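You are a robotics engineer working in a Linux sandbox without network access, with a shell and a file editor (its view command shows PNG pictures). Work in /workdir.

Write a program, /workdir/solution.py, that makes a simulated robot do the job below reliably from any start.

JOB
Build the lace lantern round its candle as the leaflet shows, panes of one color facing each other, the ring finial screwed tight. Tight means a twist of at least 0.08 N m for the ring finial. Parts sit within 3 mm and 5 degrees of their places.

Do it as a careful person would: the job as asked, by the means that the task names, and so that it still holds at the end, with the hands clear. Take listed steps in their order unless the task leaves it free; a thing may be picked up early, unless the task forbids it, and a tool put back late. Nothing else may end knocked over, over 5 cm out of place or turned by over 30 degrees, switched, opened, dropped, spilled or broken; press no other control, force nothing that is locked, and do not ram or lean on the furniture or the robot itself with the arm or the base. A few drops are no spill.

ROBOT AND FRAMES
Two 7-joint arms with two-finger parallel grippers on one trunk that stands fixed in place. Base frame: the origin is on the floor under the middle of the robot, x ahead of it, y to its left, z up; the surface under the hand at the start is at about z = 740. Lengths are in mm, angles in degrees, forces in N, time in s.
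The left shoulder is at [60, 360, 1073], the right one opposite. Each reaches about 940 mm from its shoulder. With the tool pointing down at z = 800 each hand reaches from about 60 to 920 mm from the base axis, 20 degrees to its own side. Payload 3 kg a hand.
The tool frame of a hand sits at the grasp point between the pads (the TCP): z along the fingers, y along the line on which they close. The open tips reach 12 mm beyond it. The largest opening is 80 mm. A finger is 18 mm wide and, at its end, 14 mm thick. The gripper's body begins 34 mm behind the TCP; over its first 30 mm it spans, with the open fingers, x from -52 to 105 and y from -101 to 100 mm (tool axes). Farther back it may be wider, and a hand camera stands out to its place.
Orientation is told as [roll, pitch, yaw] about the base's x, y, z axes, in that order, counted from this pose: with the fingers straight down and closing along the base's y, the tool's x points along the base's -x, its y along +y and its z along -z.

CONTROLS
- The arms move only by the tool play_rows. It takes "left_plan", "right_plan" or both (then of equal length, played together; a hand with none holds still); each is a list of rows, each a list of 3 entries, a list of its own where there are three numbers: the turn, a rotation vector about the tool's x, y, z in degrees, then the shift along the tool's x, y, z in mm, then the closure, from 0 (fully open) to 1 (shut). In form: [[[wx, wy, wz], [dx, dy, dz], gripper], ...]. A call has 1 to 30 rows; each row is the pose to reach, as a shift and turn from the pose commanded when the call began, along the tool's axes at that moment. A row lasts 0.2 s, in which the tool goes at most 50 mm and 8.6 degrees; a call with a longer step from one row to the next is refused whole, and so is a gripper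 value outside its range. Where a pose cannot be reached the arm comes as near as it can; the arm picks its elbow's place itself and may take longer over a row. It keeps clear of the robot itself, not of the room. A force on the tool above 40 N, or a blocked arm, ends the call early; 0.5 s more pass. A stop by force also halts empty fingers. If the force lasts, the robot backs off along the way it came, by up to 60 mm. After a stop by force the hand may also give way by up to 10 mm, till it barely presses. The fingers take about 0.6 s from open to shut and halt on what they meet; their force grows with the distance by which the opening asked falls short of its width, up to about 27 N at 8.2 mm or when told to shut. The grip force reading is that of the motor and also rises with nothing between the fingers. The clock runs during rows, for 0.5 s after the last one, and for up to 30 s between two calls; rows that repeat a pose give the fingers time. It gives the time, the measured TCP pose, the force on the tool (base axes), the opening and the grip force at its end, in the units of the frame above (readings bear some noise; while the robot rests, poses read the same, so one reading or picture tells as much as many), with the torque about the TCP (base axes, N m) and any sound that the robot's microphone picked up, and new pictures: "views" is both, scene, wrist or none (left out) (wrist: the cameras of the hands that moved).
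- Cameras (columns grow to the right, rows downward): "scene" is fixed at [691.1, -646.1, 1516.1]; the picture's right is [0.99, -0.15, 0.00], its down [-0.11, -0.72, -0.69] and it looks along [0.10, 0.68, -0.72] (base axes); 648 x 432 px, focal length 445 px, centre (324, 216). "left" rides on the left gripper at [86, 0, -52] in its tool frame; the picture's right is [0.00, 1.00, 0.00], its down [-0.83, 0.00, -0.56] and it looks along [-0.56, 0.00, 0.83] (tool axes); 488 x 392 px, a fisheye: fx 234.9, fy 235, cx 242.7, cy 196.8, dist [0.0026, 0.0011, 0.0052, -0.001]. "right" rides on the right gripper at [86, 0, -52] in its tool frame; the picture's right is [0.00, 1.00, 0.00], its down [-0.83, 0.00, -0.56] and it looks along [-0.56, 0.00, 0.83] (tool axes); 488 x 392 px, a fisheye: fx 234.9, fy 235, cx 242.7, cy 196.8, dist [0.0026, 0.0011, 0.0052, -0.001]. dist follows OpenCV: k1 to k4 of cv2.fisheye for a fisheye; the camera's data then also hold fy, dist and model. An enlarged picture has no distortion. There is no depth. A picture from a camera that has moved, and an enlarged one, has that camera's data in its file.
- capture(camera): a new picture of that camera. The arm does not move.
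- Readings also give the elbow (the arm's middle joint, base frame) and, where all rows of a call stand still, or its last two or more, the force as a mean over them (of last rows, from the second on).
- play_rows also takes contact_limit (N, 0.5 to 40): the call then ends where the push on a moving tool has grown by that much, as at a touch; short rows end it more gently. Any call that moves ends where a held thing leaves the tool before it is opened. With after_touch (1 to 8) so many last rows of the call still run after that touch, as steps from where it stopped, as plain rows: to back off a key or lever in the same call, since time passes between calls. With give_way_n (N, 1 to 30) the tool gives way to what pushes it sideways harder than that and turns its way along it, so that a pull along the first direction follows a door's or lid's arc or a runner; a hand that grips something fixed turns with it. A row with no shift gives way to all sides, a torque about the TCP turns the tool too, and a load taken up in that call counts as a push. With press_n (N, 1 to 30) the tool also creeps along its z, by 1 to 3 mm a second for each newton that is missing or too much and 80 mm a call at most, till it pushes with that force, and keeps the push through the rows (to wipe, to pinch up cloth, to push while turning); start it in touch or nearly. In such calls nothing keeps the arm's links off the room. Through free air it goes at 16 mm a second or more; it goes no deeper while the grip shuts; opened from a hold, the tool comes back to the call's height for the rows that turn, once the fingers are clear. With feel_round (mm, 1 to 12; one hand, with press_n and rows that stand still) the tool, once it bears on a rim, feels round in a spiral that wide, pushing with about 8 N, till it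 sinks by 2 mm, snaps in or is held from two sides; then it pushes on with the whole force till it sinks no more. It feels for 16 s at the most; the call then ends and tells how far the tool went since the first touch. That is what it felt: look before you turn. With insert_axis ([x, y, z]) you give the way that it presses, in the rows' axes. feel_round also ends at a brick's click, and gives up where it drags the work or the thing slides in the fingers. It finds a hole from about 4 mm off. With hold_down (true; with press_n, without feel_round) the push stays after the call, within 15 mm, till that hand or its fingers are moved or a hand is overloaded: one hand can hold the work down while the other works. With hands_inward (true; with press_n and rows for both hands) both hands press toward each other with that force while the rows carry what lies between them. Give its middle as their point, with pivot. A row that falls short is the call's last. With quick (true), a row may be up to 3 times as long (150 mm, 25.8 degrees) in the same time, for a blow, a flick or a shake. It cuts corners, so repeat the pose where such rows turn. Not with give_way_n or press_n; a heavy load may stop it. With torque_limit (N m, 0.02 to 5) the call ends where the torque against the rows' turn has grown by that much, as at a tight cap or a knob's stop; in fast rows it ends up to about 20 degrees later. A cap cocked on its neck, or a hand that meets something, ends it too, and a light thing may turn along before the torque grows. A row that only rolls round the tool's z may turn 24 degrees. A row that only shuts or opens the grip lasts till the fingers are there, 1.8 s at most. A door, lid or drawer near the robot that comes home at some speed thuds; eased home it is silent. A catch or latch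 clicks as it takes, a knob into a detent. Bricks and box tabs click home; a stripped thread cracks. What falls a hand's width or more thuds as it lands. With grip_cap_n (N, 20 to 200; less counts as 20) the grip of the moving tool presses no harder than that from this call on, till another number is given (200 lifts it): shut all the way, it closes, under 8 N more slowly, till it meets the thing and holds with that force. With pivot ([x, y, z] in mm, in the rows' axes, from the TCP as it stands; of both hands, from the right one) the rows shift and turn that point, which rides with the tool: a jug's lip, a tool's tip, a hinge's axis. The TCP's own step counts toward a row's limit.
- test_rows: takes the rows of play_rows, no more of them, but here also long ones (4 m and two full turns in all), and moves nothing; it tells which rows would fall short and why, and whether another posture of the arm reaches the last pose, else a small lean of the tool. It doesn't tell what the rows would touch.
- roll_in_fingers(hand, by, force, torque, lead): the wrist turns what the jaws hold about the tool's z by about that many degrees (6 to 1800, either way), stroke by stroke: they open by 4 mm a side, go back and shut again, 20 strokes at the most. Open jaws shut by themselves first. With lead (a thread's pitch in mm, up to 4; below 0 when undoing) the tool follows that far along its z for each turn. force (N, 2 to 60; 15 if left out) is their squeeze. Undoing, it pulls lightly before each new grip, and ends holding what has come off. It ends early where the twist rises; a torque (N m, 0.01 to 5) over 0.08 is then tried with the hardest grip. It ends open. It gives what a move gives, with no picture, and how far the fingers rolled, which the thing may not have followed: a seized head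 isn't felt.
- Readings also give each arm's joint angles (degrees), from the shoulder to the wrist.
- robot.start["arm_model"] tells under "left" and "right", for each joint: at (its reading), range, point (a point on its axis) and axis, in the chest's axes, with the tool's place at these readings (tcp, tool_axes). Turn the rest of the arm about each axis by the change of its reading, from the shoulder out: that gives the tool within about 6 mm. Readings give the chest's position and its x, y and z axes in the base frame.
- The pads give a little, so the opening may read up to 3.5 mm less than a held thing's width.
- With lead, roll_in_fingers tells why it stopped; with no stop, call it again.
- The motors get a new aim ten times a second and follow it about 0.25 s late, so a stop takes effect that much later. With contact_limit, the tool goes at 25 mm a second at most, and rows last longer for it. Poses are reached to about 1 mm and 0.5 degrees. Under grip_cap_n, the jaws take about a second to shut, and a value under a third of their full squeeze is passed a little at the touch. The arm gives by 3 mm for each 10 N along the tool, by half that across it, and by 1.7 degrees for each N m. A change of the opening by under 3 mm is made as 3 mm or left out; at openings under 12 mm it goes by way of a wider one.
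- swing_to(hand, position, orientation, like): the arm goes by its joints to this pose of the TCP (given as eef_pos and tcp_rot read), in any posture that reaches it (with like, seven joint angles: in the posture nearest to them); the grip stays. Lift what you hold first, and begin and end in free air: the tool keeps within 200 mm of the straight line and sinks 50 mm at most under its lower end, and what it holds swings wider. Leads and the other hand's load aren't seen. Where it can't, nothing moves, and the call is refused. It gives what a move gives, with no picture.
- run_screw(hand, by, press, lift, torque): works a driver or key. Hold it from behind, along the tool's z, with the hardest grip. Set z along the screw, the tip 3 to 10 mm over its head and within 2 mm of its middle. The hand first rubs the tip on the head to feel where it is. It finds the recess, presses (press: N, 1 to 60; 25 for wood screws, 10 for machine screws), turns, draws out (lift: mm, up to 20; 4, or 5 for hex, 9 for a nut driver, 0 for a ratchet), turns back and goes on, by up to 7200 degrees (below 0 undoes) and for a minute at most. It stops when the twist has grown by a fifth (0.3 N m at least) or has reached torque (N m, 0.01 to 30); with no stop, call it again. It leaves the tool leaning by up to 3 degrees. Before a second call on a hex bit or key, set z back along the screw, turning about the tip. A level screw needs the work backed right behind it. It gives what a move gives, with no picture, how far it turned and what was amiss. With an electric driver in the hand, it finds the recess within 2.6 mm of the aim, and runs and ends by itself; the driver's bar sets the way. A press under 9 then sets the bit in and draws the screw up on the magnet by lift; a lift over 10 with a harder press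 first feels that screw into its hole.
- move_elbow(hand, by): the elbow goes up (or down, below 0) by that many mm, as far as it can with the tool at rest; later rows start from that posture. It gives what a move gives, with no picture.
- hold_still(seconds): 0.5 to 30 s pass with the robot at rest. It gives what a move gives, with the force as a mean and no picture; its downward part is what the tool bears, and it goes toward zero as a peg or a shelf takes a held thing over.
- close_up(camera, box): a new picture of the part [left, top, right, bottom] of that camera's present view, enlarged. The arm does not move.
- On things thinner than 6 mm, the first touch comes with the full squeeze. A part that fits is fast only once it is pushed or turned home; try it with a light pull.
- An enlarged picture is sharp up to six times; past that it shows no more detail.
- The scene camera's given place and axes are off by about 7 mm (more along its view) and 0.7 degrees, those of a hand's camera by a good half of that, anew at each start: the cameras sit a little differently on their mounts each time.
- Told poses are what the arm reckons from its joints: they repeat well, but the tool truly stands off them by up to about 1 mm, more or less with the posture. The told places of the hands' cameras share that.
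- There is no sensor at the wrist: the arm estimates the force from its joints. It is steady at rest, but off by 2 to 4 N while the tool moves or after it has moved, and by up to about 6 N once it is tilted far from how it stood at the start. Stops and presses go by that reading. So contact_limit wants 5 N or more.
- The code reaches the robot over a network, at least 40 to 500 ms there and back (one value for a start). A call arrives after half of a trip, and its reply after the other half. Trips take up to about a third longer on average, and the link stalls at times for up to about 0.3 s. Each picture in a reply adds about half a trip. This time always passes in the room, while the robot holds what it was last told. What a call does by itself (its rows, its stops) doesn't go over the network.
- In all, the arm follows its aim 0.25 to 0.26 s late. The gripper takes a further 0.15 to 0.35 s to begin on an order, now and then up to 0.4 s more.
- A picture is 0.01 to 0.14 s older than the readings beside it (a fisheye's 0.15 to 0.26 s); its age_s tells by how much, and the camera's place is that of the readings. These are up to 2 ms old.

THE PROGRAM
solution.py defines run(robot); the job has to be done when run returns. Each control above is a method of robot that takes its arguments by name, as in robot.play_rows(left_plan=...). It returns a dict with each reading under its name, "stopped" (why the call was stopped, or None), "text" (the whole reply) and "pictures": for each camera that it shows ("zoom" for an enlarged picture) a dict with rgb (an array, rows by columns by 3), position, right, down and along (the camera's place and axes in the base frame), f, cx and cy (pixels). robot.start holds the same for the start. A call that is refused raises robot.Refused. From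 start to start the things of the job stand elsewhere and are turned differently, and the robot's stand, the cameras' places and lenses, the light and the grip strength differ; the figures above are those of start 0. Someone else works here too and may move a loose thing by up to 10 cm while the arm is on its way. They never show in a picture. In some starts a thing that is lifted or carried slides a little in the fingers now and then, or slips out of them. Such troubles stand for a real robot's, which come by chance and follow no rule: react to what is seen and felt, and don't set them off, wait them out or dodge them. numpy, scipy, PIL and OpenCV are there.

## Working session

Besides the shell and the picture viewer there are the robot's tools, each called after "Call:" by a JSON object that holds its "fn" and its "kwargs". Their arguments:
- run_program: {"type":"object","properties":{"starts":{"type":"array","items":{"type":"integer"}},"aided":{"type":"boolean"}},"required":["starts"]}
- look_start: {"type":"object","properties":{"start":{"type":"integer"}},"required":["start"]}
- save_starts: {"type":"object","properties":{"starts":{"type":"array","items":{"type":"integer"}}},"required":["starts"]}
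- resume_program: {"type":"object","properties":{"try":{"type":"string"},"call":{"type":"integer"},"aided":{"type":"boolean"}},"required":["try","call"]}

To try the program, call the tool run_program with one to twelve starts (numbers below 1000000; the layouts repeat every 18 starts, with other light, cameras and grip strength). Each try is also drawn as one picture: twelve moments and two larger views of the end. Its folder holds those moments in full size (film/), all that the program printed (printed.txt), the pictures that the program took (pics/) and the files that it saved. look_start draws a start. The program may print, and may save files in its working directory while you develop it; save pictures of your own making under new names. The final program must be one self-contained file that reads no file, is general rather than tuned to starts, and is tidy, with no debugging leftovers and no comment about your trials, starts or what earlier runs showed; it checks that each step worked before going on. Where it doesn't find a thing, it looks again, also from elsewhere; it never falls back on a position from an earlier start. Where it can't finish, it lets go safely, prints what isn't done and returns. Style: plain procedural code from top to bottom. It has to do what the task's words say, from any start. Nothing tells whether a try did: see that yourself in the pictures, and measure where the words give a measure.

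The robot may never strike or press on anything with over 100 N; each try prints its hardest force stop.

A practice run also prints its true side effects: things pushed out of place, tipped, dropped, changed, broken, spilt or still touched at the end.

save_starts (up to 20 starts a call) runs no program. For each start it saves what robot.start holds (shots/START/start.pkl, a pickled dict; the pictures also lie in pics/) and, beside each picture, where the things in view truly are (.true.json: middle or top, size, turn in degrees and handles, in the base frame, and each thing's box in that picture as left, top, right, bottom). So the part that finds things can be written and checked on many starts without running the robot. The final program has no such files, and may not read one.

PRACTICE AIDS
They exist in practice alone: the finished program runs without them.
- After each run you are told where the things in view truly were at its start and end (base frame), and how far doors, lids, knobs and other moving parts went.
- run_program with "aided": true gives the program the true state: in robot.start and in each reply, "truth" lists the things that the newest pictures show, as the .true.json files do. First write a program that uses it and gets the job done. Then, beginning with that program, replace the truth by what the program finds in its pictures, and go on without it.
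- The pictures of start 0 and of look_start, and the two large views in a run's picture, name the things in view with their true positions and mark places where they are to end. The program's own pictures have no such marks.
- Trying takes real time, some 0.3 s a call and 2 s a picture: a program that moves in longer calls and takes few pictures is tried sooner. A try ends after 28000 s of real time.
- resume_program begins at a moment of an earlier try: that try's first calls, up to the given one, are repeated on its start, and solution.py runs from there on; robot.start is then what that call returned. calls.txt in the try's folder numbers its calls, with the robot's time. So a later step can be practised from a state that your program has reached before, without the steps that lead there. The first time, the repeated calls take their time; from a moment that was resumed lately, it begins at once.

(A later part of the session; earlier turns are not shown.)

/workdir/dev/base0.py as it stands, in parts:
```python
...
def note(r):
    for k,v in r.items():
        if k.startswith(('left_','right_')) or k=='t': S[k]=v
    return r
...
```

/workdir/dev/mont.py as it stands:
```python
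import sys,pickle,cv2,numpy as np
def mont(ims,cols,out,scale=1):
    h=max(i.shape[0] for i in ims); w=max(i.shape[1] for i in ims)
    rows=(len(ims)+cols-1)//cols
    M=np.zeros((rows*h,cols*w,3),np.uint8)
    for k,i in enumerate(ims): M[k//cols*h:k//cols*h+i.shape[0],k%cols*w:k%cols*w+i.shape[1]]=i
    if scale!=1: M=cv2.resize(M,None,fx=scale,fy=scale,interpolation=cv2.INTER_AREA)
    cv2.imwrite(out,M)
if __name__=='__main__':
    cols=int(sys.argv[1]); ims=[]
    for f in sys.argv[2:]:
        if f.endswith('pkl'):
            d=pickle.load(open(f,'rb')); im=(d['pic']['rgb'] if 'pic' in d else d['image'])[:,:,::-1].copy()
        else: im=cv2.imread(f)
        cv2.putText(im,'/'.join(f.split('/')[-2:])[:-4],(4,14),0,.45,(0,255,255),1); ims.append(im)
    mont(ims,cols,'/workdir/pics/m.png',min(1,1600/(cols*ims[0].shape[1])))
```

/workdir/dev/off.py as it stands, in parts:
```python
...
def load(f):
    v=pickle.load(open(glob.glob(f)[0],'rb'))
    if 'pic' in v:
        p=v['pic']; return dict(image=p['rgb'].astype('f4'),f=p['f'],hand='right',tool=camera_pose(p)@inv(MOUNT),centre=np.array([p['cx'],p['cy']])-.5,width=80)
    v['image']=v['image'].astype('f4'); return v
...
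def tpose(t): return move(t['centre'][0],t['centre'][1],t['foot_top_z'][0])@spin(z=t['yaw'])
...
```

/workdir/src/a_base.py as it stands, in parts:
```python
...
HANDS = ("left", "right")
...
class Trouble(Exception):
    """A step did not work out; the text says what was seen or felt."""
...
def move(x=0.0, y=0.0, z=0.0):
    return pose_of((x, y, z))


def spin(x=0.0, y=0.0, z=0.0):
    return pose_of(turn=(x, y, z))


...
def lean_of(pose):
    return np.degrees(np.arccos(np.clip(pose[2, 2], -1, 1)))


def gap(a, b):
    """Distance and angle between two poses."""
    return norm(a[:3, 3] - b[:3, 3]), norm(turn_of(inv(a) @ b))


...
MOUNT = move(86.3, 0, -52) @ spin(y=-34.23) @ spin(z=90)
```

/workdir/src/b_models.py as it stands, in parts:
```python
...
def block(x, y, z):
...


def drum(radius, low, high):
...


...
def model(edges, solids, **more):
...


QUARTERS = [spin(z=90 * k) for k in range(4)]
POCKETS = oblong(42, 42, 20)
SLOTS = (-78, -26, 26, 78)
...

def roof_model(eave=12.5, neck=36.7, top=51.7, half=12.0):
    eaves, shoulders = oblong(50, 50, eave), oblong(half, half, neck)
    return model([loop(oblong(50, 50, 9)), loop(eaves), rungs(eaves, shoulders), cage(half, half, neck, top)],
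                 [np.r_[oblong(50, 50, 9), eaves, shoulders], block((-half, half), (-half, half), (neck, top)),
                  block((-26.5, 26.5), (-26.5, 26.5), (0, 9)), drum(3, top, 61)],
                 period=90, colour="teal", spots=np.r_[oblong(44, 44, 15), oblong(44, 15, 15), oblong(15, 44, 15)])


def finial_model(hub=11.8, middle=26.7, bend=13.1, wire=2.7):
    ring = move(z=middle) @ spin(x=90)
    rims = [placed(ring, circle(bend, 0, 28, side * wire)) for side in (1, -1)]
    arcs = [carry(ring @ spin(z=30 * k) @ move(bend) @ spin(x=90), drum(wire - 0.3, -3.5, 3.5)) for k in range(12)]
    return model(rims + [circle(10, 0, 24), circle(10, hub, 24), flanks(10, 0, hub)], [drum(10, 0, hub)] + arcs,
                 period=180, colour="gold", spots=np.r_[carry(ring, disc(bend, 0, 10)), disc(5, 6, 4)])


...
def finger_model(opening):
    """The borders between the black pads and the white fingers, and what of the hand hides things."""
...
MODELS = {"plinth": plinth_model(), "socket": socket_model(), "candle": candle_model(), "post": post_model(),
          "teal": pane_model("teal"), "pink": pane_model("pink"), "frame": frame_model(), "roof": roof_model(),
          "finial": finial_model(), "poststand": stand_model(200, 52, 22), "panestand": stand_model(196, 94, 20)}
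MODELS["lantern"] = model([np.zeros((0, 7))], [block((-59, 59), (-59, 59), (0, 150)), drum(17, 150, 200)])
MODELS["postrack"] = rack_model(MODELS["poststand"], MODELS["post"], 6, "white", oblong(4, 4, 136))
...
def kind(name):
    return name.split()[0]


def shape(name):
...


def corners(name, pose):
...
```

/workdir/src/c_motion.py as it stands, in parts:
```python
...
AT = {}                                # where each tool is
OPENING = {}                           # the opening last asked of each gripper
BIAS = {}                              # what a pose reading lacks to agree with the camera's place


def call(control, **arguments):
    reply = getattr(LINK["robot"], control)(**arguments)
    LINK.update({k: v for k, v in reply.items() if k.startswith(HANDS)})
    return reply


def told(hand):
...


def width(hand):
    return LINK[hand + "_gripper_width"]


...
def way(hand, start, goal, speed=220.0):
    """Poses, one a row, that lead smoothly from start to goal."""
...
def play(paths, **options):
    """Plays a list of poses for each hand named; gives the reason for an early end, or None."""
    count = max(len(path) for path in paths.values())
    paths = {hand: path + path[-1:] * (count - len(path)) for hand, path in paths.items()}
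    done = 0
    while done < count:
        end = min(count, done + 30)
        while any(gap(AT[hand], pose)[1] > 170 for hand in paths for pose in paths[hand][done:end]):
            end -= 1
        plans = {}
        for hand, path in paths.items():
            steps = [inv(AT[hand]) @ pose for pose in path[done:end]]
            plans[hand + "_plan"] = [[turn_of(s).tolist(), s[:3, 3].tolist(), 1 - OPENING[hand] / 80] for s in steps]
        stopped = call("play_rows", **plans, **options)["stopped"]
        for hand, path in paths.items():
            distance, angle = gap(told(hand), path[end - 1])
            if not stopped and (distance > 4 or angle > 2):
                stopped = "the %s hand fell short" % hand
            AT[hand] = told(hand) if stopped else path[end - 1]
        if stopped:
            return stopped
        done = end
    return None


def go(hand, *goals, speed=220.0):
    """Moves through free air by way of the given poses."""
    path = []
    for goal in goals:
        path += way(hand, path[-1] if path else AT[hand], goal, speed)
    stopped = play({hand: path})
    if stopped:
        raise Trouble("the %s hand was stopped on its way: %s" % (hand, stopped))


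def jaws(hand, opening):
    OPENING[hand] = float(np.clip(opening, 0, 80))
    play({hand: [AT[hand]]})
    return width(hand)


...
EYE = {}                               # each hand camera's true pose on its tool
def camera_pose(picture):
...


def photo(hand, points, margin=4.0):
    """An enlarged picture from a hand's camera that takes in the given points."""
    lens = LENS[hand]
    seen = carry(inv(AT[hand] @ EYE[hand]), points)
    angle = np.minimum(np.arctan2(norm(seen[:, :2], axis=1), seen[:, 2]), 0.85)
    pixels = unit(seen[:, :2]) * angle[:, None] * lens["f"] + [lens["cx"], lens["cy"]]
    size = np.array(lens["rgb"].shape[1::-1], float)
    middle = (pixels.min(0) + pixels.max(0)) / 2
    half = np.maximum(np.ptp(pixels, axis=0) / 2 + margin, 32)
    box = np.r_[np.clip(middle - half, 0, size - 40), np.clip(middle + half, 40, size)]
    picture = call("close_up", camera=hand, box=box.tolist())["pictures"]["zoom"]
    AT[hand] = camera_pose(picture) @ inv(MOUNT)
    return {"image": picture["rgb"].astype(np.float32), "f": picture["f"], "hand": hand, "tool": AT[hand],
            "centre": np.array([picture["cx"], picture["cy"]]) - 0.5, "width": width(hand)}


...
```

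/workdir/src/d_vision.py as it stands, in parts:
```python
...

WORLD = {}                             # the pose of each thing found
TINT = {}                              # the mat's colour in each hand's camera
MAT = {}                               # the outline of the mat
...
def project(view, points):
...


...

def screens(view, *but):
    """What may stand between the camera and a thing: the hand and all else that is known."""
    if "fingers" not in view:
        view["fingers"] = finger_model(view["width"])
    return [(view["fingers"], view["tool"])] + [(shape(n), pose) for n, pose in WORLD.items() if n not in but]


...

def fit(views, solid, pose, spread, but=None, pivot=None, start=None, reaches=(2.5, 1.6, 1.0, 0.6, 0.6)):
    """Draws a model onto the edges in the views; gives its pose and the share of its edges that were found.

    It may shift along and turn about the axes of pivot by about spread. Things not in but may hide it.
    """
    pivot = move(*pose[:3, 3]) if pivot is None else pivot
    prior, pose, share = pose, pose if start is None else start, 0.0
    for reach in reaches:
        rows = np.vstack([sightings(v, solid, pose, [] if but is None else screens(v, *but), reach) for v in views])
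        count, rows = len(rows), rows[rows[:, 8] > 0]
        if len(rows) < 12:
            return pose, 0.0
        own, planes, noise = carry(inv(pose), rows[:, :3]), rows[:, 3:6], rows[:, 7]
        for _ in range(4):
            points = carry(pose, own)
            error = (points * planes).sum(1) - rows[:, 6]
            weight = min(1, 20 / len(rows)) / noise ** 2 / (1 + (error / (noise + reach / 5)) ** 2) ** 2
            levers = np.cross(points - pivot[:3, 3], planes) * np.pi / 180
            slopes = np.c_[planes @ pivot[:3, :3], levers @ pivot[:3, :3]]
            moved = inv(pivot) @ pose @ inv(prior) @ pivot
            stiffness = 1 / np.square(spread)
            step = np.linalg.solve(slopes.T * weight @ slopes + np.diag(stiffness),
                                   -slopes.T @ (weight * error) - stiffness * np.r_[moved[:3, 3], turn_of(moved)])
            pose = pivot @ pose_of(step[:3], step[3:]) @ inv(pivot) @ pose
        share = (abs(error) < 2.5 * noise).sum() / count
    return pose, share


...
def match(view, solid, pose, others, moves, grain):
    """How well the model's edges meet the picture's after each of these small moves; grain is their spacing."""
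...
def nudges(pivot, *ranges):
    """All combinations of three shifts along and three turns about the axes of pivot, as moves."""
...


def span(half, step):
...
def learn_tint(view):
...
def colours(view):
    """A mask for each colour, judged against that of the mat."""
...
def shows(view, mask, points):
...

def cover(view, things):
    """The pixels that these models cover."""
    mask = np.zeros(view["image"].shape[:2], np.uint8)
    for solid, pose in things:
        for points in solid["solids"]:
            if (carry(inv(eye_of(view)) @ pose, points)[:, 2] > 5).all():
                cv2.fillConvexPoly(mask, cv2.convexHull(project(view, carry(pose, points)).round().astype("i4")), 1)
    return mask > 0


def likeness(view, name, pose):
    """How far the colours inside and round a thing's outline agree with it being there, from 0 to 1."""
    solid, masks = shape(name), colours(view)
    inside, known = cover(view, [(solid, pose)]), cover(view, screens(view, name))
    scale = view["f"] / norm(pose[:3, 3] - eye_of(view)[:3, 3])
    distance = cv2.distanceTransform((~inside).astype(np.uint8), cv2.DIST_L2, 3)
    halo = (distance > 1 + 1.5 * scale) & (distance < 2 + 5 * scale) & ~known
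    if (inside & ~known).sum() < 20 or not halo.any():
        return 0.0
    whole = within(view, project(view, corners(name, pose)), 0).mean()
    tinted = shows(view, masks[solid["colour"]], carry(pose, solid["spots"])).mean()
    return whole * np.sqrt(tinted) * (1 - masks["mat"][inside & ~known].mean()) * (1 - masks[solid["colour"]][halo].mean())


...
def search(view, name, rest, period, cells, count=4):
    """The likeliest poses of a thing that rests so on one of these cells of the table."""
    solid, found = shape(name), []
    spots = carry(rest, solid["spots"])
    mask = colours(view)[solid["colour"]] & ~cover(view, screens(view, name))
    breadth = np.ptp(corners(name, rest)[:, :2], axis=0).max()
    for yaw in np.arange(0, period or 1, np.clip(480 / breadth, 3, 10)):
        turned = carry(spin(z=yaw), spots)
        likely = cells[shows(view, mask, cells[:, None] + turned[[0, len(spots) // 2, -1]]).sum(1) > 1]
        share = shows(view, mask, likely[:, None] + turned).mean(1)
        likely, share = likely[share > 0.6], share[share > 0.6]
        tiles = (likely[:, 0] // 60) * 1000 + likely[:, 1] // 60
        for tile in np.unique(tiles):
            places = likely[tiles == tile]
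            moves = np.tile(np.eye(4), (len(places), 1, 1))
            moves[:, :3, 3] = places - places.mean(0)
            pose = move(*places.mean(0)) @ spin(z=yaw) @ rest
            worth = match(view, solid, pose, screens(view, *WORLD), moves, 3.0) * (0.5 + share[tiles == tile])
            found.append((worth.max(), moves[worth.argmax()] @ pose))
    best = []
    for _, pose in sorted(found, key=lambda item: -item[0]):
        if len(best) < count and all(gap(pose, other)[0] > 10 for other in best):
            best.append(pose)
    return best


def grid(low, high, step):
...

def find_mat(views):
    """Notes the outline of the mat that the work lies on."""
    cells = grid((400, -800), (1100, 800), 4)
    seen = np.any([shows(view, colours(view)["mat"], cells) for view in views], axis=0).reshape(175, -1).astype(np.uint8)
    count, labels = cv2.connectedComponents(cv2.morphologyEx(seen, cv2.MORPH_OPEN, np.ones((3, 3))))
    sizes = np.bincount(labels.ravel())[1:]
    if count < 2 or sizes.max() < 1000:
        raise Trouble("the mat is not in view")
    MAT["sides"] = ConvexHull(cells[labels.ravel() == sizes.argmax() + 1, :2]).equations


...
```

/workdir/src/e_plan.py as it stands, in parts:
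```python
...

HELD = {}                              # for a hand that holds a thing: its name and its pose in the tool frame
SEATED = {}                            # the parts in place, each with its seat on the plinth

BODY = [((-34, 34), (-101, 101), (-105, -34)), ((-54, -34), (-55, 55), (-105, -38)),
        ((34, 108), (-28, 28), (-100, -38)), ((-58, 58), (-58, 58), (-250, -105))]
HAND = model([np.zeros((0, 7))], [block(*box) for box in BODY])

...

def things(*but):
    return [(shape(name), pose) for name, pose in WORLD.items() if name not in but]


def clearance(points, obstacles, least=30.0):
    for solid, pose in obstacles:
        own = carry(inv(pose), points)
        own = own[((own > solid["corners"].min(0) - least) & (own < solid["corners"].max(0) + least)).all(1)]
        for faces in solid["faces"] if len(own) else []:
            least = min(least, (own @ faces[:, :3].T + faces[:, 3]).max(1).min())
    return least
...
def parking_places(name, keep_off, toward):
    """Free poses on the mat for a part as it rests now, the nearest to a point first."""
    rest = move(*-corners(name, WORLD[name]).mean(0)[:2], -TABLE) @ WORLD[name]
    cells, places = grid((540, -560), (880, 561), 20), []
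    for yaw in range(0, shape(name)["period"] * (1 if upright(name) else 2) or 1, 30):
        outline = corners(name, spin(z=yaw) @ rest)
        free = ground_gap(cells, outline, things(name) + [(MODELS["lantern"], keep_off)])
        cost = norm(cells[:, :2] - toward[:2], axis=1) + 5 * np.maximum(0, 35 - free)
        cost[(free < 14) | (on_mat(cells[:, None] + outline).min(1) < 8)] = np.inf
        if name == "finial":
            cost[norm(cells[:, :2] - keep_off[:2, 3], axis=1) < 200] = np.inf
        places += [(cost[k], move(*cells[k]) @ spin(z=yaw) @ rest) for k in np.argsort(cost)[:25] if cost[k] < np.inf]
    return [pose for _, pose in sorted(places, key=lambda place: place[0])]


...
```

View /workdir/pics/m.png

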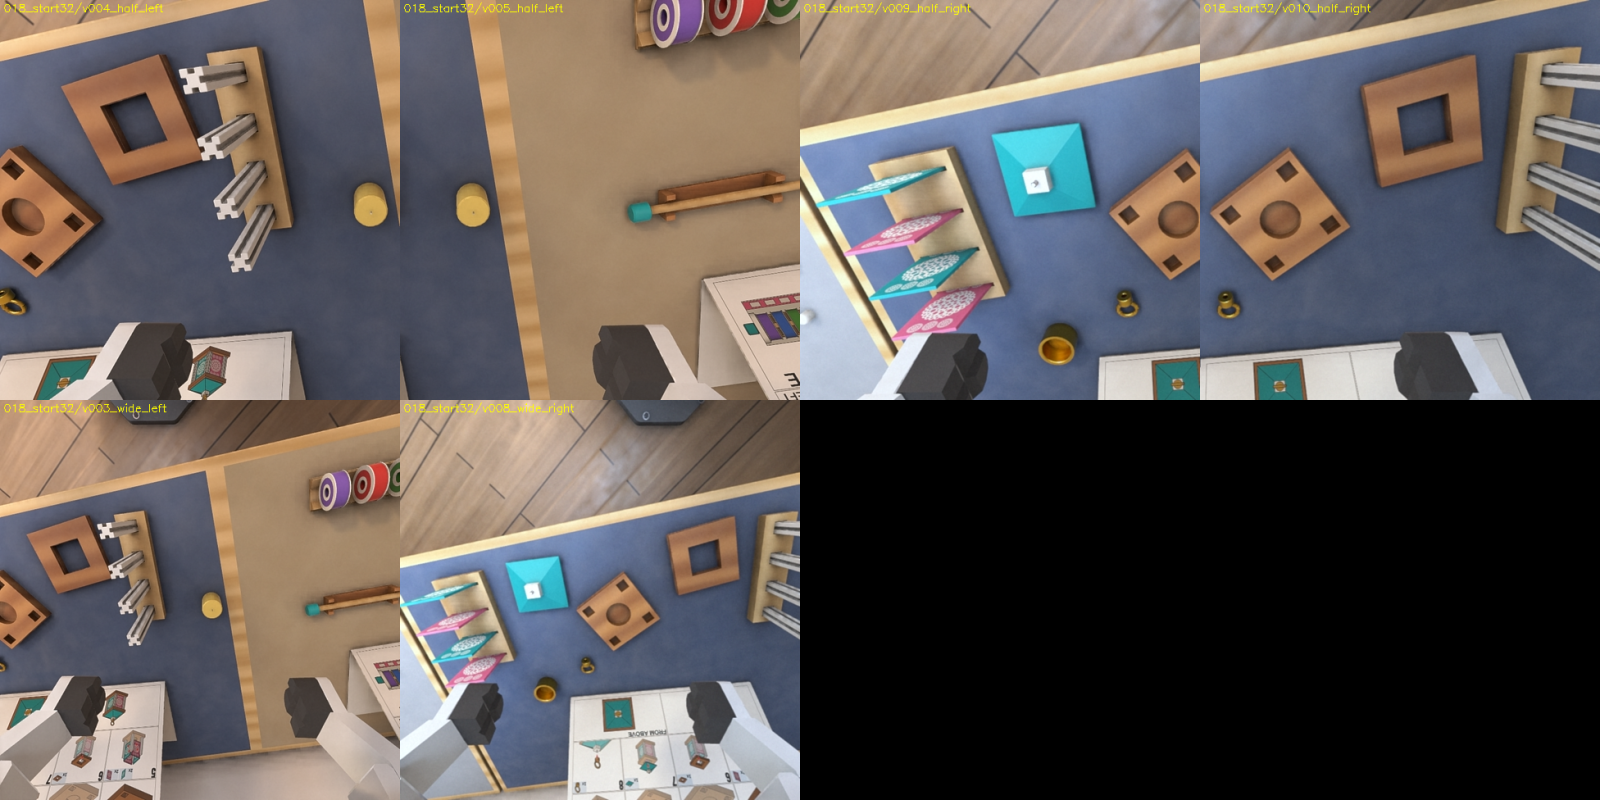

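```bash
cd /workdir; cp -r src src_v0; python3 - <<'EOF'
import re
def sub(f,a,b,n=1):
    s=open(f).read(); assert a in s,(f,a); open(f,'w').write(s.replace(a,b) if n==0 else s.replace(a,b,n))
# models
f='src/b_models.py'
sub(f,'def roof_model(eave=12.5, neck=36.7, top=51.7, half=12.0):\n','def roof_model():\n    eave, neck, top, half = 12.5, 36.7, 51.7, 12.0\n')
sub(f,'def finial_model(hub=11.8, middle=26.7, bend=13.1, wire=2.7):\n','def finial_model():\n    hub, middle, bend, wire = 11.8, 26.7, 13.1, 2.7\n')
sub(f,'MODELS["lantern"] = model([np.zeros((0, 7))], [block((-59, 59), (-59, 59), (0, 150)), drum(17, 150, 200)])','MODELS["tower"] = bulk(block((-59, 59), (-59, 59), (0, 150)), drum(17, 150, 200))')
sub(f,'''QUARTERS = [spin''','''def bulk(*solids):
    return model([np.zeros((0, 7))], list(solids))


QUARTERS = [spin''')
# motion
f='src/c_motion.py'
sub(f,'''BIAS = {}                              # what a pose reading lacks to agree with the camera's place
''','''BIAS = {}                              # what a pose reading lacks to agree with the camera's place
WORLD = {}                             # the pose of each thing found
HELD = {}                              # for a hand that holds a part: its name and its pose in the tool frame
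''')
sub(f,'''def width(hand):''','''def note(hand, tool):
    AT[hand] = tool
    if hand in HELD:
        WORLD[HELD[hand][0]] = tool @ HELD[hand][1]


def width(hand):''')
sub(f,'''            if not stopped and (distance > 4 or angle > 2):
                stopped = "the %s hand fell short" % hand
            AT[hand] = told(hand) if stopped else path[end - 1]
''','''            if not stopped and (distance > 3 or angle > 2):
                stopped = SHORT
            note(hand, told(hand) if stopped else path[end - 1])
''')
sub(f,'''

def call(control''','''SHORT = "it fell short"


def call(control''')
sub(f,'''    path = []
    for goal in goals:
        path += way(hand, path[-1] if path else AT[hand], goal, speed)
    stopped = play({hand: path})
    if stopped:
''','''    path = []
    for goal in goals:
        path += way(hand, path[-1] if path else AT[hand], goal, speed)
    stopped = play({hand: path})
    if stopped == SHORT and gap(AT[hand], goals[-1])[0] < 15:
        stopped = play({hand: way(hand, AT[hand], goals[-1], 60)})
    if stopped:
''')
sub(f,'''def jaws(hand, opening):''','''def feel(hand, goal, speed=20.0, limit=8.0):
    """Moves slowly toward a pose and stops at a touch; gives the distance that was left."""
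    play({hand: way(hand, AT[hand], goal, speed)}, contact_limit=limit)
    return gap(AT[hand], goal)[0]


def jaws(hand, opening):''')
sub(f,'''    AT[hand] = camera_pose(picture) @ inv(MOUNT)
''','''    note(hand, camera_pose(picture) @ inv(MOUNT))
''')
# vision
f='src/d_vision.py'
sub(f,'WORLD = {}                             # the pose of each thing found\n','')
sub(f,'''def screens(view, *but):
    """What may stand between the camera and a thing: the hand and all else that is known."""
    if "fingers" not in view:
        view["fingers"] = finger_model(view["width"])
    return [(view["fingers"], view["tool"])] + [(shape(n), pose) for n, pose in WORLD.items() if n not in but]
''','''def things(*but):
    return [(shape(name), pose) for name, pose in WORLD.items() if name not in but]


def screens(view, others):
    """What may stand between the camera and a thing: the hand and these others."""
    if "fingers" not in view:
        view["fingers"] = finger_model(view["width"])
    return [(view["fingers"], view["tool"])] + others
''')
sub(f,'spread, but=None, pivot','spread, others=None, pivot')
sub(f,'Things not in but may hide it.','The others may hide it.')
sub(f,'[] if but is None else screens(v, *but), reach) for v in views])','[] if others is None else screens(v, others), reach)\n                          for v in views])')
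sub(f,'cover(view, screens(view, name))','cover(view, screens(view, things(name)))',0)
sub(f,'screens(view, *WORLD)','screens(view, [])')
sub(f,'def cover(view, things):','def cover(view, bodies):'); sub(f,'    for solid, pose in things:\n        for points in solid["solids"]','    for solid, pose in bodies:\n        for points in solid["solids"]')
f='src/e_plan.py'
sub(f,'HELD = {}                              # for a hand that holds a thing: its name and its pose in the tool frame\n','')
sub(f,'''def things(*but):
    return [(shape(name), pose) for name, pose in WORLD.items() if name not in but]


''','')
sub(f,'HAND = model([np.zeros((0, 7))], [block(*box) for box in BODY])','HAND = bulk(*[block(*box) for box in BODY])')
sub(f,'MODELS["lantern"], keep_off','MODELS["tower"], keep_off')
EOF
sed -n 1,16p src/c_motion.py; python3 - <<'EOF'
import pickle,glob
v=pickle.load(open(glob.glob('/workdir/runs/018_start32/v*wide_right*')[0],'rb'))
for t in v['truth']: print(t['name'],t['centre'],t['yaw'],t.get('size'))
EOF
```

```text
# ---------------------------------------------------------------- the arms

LINK = {}                              # the robot and its latest readings
AT = {}                                # where each tool is
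OPENING = {}                           # the opening last asked of each gripper
BIAS = {}                              # what a pose reading lacks to agree with the camera's place
WORLD = {}                             # the pose of each thing found
HELD = {}                              # for a hand that holds a part: its name and its pose in the tool frame
SHORT = "it fell short"


def call(control, **arguments):
    reply = getattr(LINK["robot"], control)(**arguments)
    LINK.update({k: v for k, v in reply.items() if k.startswith(HANDS)})
lantern plinth [749.0, -198.0, 750.0] -51.0 [118.0, 118.0, 20.0]
candle socket [937.0, -360.0, 755.0] -4.0 [48.0, 48.0, 30.0]
votive candle [730.0, 214.0, 764.0] 135.0 [37.0, 37.0, 48.0]
grooved post [742.0, 93.0, 814.0] -83.0 [18.0, 18.0, 136.0]
grooved post [690.0, 87.0, 814.0] -83.0 [18.0, 18.0, 136.0]
grooved post [639.0, 81.0, 814.0] -83.0 [18.0, 18.0, 136.0]
grooved post [587.0, 74.0, 814.0] -83.0 [18.0, 18.0, 136.0]
pink lace pane [741.0, -491.0, 799.0] -79.0 [73.0, 4.0, 109.0]
teal lace pane [690.0, -501.0, 799.0] -79.0 [73.0, 4.0, 109.0]
teal lace pane [792.0, -481.0, 799.0] -79.0 [73.0, 4.0, 109.0]
pink lace pane [843.0, -471.0, 799.0] -79.0 [73.0, 4.0, 109.0]
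crown frame [640.0, -44.0, 749.0] -74.0 [114.0, 114.0, 18.0]
lantern roof [692.0, -353.0, 770.0] -83.0 [100.0, 100.0, 61.0]
ring finial [881.0, -265.0, 747.0] 97.0 [34.0, 20.0, 43.0]
post stand [665.0, 84.0, 751.0] 7.0 [200.0, 52.0, 22.0]
purple satin spool [535.0, 402.0, 774.0] 11.0 [54.0, 54.0, 22.0]
```

```bash
cd /workdir; python3 - <<'EOF'
def sub(f,a,b,n=1):
    s=open(f).read(); assert a in s,(f,a); open(f,'w').write(s.replace(a,b) if n==0 else s.replace(a,b,n))
f='src/d_vision.py'
s=open(f).read()
i=s.index('def find_mat(views):')
s=s[:i]+'''def largest_patch(cells, seen):
    """The cells of the largest patch that is marked on a grid."""
    marks = seen.reshape(len(np.unique(cells[:, 0])), -1).astype(np.uint8)
    labels = cv2.connectedComponents(cv2.morphologyEx(marks, cv2.MORPH_OPEN, np.ones((3, 3))))[1].ravel()
    return cells[(labels > 0) & (labels == np.bincount(labels, labels > 0).argmax())]


def find_mat(views):
    """Notes the outline of the mat that the work lies on."""
    cells = grid((400, -800), (1200, 800), 4)
    patch = largest_patch(cells, np.any([shows(view, colours(view)["mat"], cells) for view in views], axis=0))
    if len(patch) < 1000:
        raise Trouble("the mat is not in view")
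    MAT["sides"] = ConvexHull(patch[:, :2]).equations


def on_mat(points):
    """How far inside the mat's outline the points lie."""
    return -(points[..., :2] @ MAT["sides"][:, :2].T + MAT["sides"][:, 2]).max(-1)


def find_leaflet(views):
    """Notes the leaflet, which leans away from the robot, as something to keep clear of."""
    cells = grid((780, -800), (1100, 800), 4)
    white = np.any([shows(v, colours(v)["white"] & ~cover(v, screens(v, things())), cells) for v in views], axis=0)
    bare = np.any([shows(view, colours(view)["mat"], cells) for view in views], axis=0)
    paper = cv2.morphologyEx((white & ~bare).reshape(80, -1).astype(np.uint8), cv2.MORPH_CLOSE, np.ones((5, 5)))
    paper = cells[cv2.morphologyEx(paper, cv2.MORPH_OPEN, np.ones((6, 6))).ravel() > 0]
    paper = paper[on_mat(paper) > 25]
    if len(paper) > 50:
        foot = paper[ConvexHull(paper[:, :2]).vertices]
        MODELS["leaflet"], WORLD["leaflet"] = bulk(np.r_[foot, foot + [100, 0, 270], foot + [200, 0, 0]]), np.eye(4)


def refine(views, name, pose, radius):
    """Looks for a resting thing within radius of a pose; gives its pose and how sure that is, from 0 to 1."""
    solid, others = shape(name), things(name)
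    turns = span(min(radius, 8), 2) if solid["period"] else [0]
    moves = nudges(move(*corners(name, pose).mean(0)), span(radius, 1.5), span(radius, 1.5), [0], [0], [0], turns)
    pose = moves[sum(match(v, solid, pose, screens(v, others), moves, 1.5) for v in views).argmax()] @ pose
    if lean_of(pose) < 20:
        tilts = {"post": (0.7, 0.7), "teal": (0.3, 3), "pink": (0.3, 3)}.get(kind(name), (0.05, 0.05))
        pose, share = fit(views, solid, pose, (3, 3, 0.5, *tilts, 4), others, pose)
    else:
        pose, share = fit(views, solid, pose, (3, 3, 0.5, 2, 2, 4), others, move(*corners(name, pose).mean(0)))
    return pose, share * max(likeness(view, name, pose) for view in views)


def candidates(views, name, rests, cells):
    """Where a thing may be in wide views, the likeliest first: pose and the hand that saw it."""
    found = []
    for view, (rest, period) in itertools.product(views, rests):
        for pose in search(view, name, rest, period, cells):
            pose, share = fit([view], shape(name), pose, (4, 4, 0.3, 0.2, 0.2, 5), things(name))
            found.append((share * likeness(view, name, pose), pose, view["hand"]))
    return [(pose, hand) for worth, pose, hand in sorted(found, key=lambda item: -item[0]) if worth > 0.05]
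'''
open(f,'w').write(s)
EOF
cat > dev/lay2.py <<'EOF'
# survey views, eyes and truth for all 18 layouts
import os
from lay import truth as _truth
_E=pickle.load(open('/workdir/dev/eyes.pkl','rb'))
def survey_of(s):
    if s<12:
        V=[load(f'/workdir/runs/007_start{s+18}/v*survey_{h}*') for h in HANDS]
        for v in V: EYE[v['hand']]=_E[s+18,v['hand']]
        T=_truth(s)
    else:
        V=[load(f'/workdir/runs/018_start{s+18}/v*wide_{h}*') for h in HANDS]
        for v in V: EYE[v['hand']]=v['eye']
        T=_truth(s)
        for f in glob.glob(f'/workdir/runs/018_start{s+18}/v*.pkl'):
            for t in pickle.load(open(f,'rb'))['truth'] or []:
                if not any(t['name']==u['name'] and t['centre']==u['centre'] for u in T): T.append(t)
    for v in V: learn_tint(v)
    WORLD.clear(); find_mat(V)
    return V,T
def world(s):
    V,T=survey_of(s); g=lambda n:[t for t in T if n in t['name']][0]
    for k,n in (('plinth','plinth'),('frame','crown'),('roof','roof'),('socket','socket'),('candle','votive'),('poststand','post stand')): WORLD[k]=tpose(g(n))
    P=sorted([t['centre'] for t in T if 'lace pane' in t['name']])
    try: WORLD['panestand']=tpose(g('pane stand'))
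    except IndexError: WORLD['panestand']=move(*np.mean(P,0)[:2],740)@spin(z=np.degrees(np.arctan2(P[-1][1]-P[0][1],P[-1][0]-P[0][0])))
    for i,x in enumerate(SLOTS):
        WORLD[f'post {i}']=WORLD['poststand']@move(x,0,6); WORLD[f"{('teal','pink')[i%2]} {i//2}"]=WORLD['panestand']@move(x,0,5)@spin(y=-3)
    f=g('finial'); WORLD['finial']=move(*f['centre'])@spin(z=f['yaw'])@spin(x=104)@move(z=-21.5)
    find_leaflet(V)
    return V,T
EOF
cat > dev/t5.py <<'EOF'
exec(open('/workdir/dev/off.py').read()); exec(open('/workdir/dev/lay2.py').read())
ims=[]
for s in range(18):
    V,T=world(s); v=V[1]; im=v['image'][:,:,::-1].astype('uint8').copy()
    if 'leaflet' in WORLD:
        c=MODELS['leaflet']['corners']; n=len(c)//3
        cv2.polylines(im,[project(v,c[:n]).astype('i4')],True,(0,255,0),2)
        l=[(t['centre'],t['yaw'],t['size']) for t in T if 'leaflet' in t['name']]
        print(s,c[:n,:2].min(0),c[:n,:2].max(0),l[:1])
    else: print(s,'none')
    ims.append(cv2.resize(im,(300,300)))
mont(ims,6,'/workdir/pics/m.png')
EOF
cd dev; python3 t5.py
```

```text
0 [ 936. -252.] [1096.  192.] []
1 [ 880. -304.] [1096.  152.] []
2 [ 856. -288.] [1096.  172.] []
3 [ 884. -300.] [1096.  148.] []
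4 [ 948. -240.] [1096.  196.] []
5 [ 924. -124.] [1096.  336.] []
6 [ 920. -216.] [1096.  232.] []
7 [ 864. -220.] [1096.  228.] []
8 [ 880. -132.] [1096.  340.] []
9 [ 952. -284.] [1096.  152.] []
10 [ 908. -208.] [1096.  244.] []
11 [ 924. -288.] [1096.  160.] []
12 [920. -32.] [1096.  420.] []
13 [852. -84.] [1096.  404.] []
14 [ 936. -312.] [1096.  136.] []
15 [ 920. -196.] [1096.  228.] []
16 [ 896. -248.] [1096.  208.] []
17 [ 884. -140.] [1096.  316.] []
```

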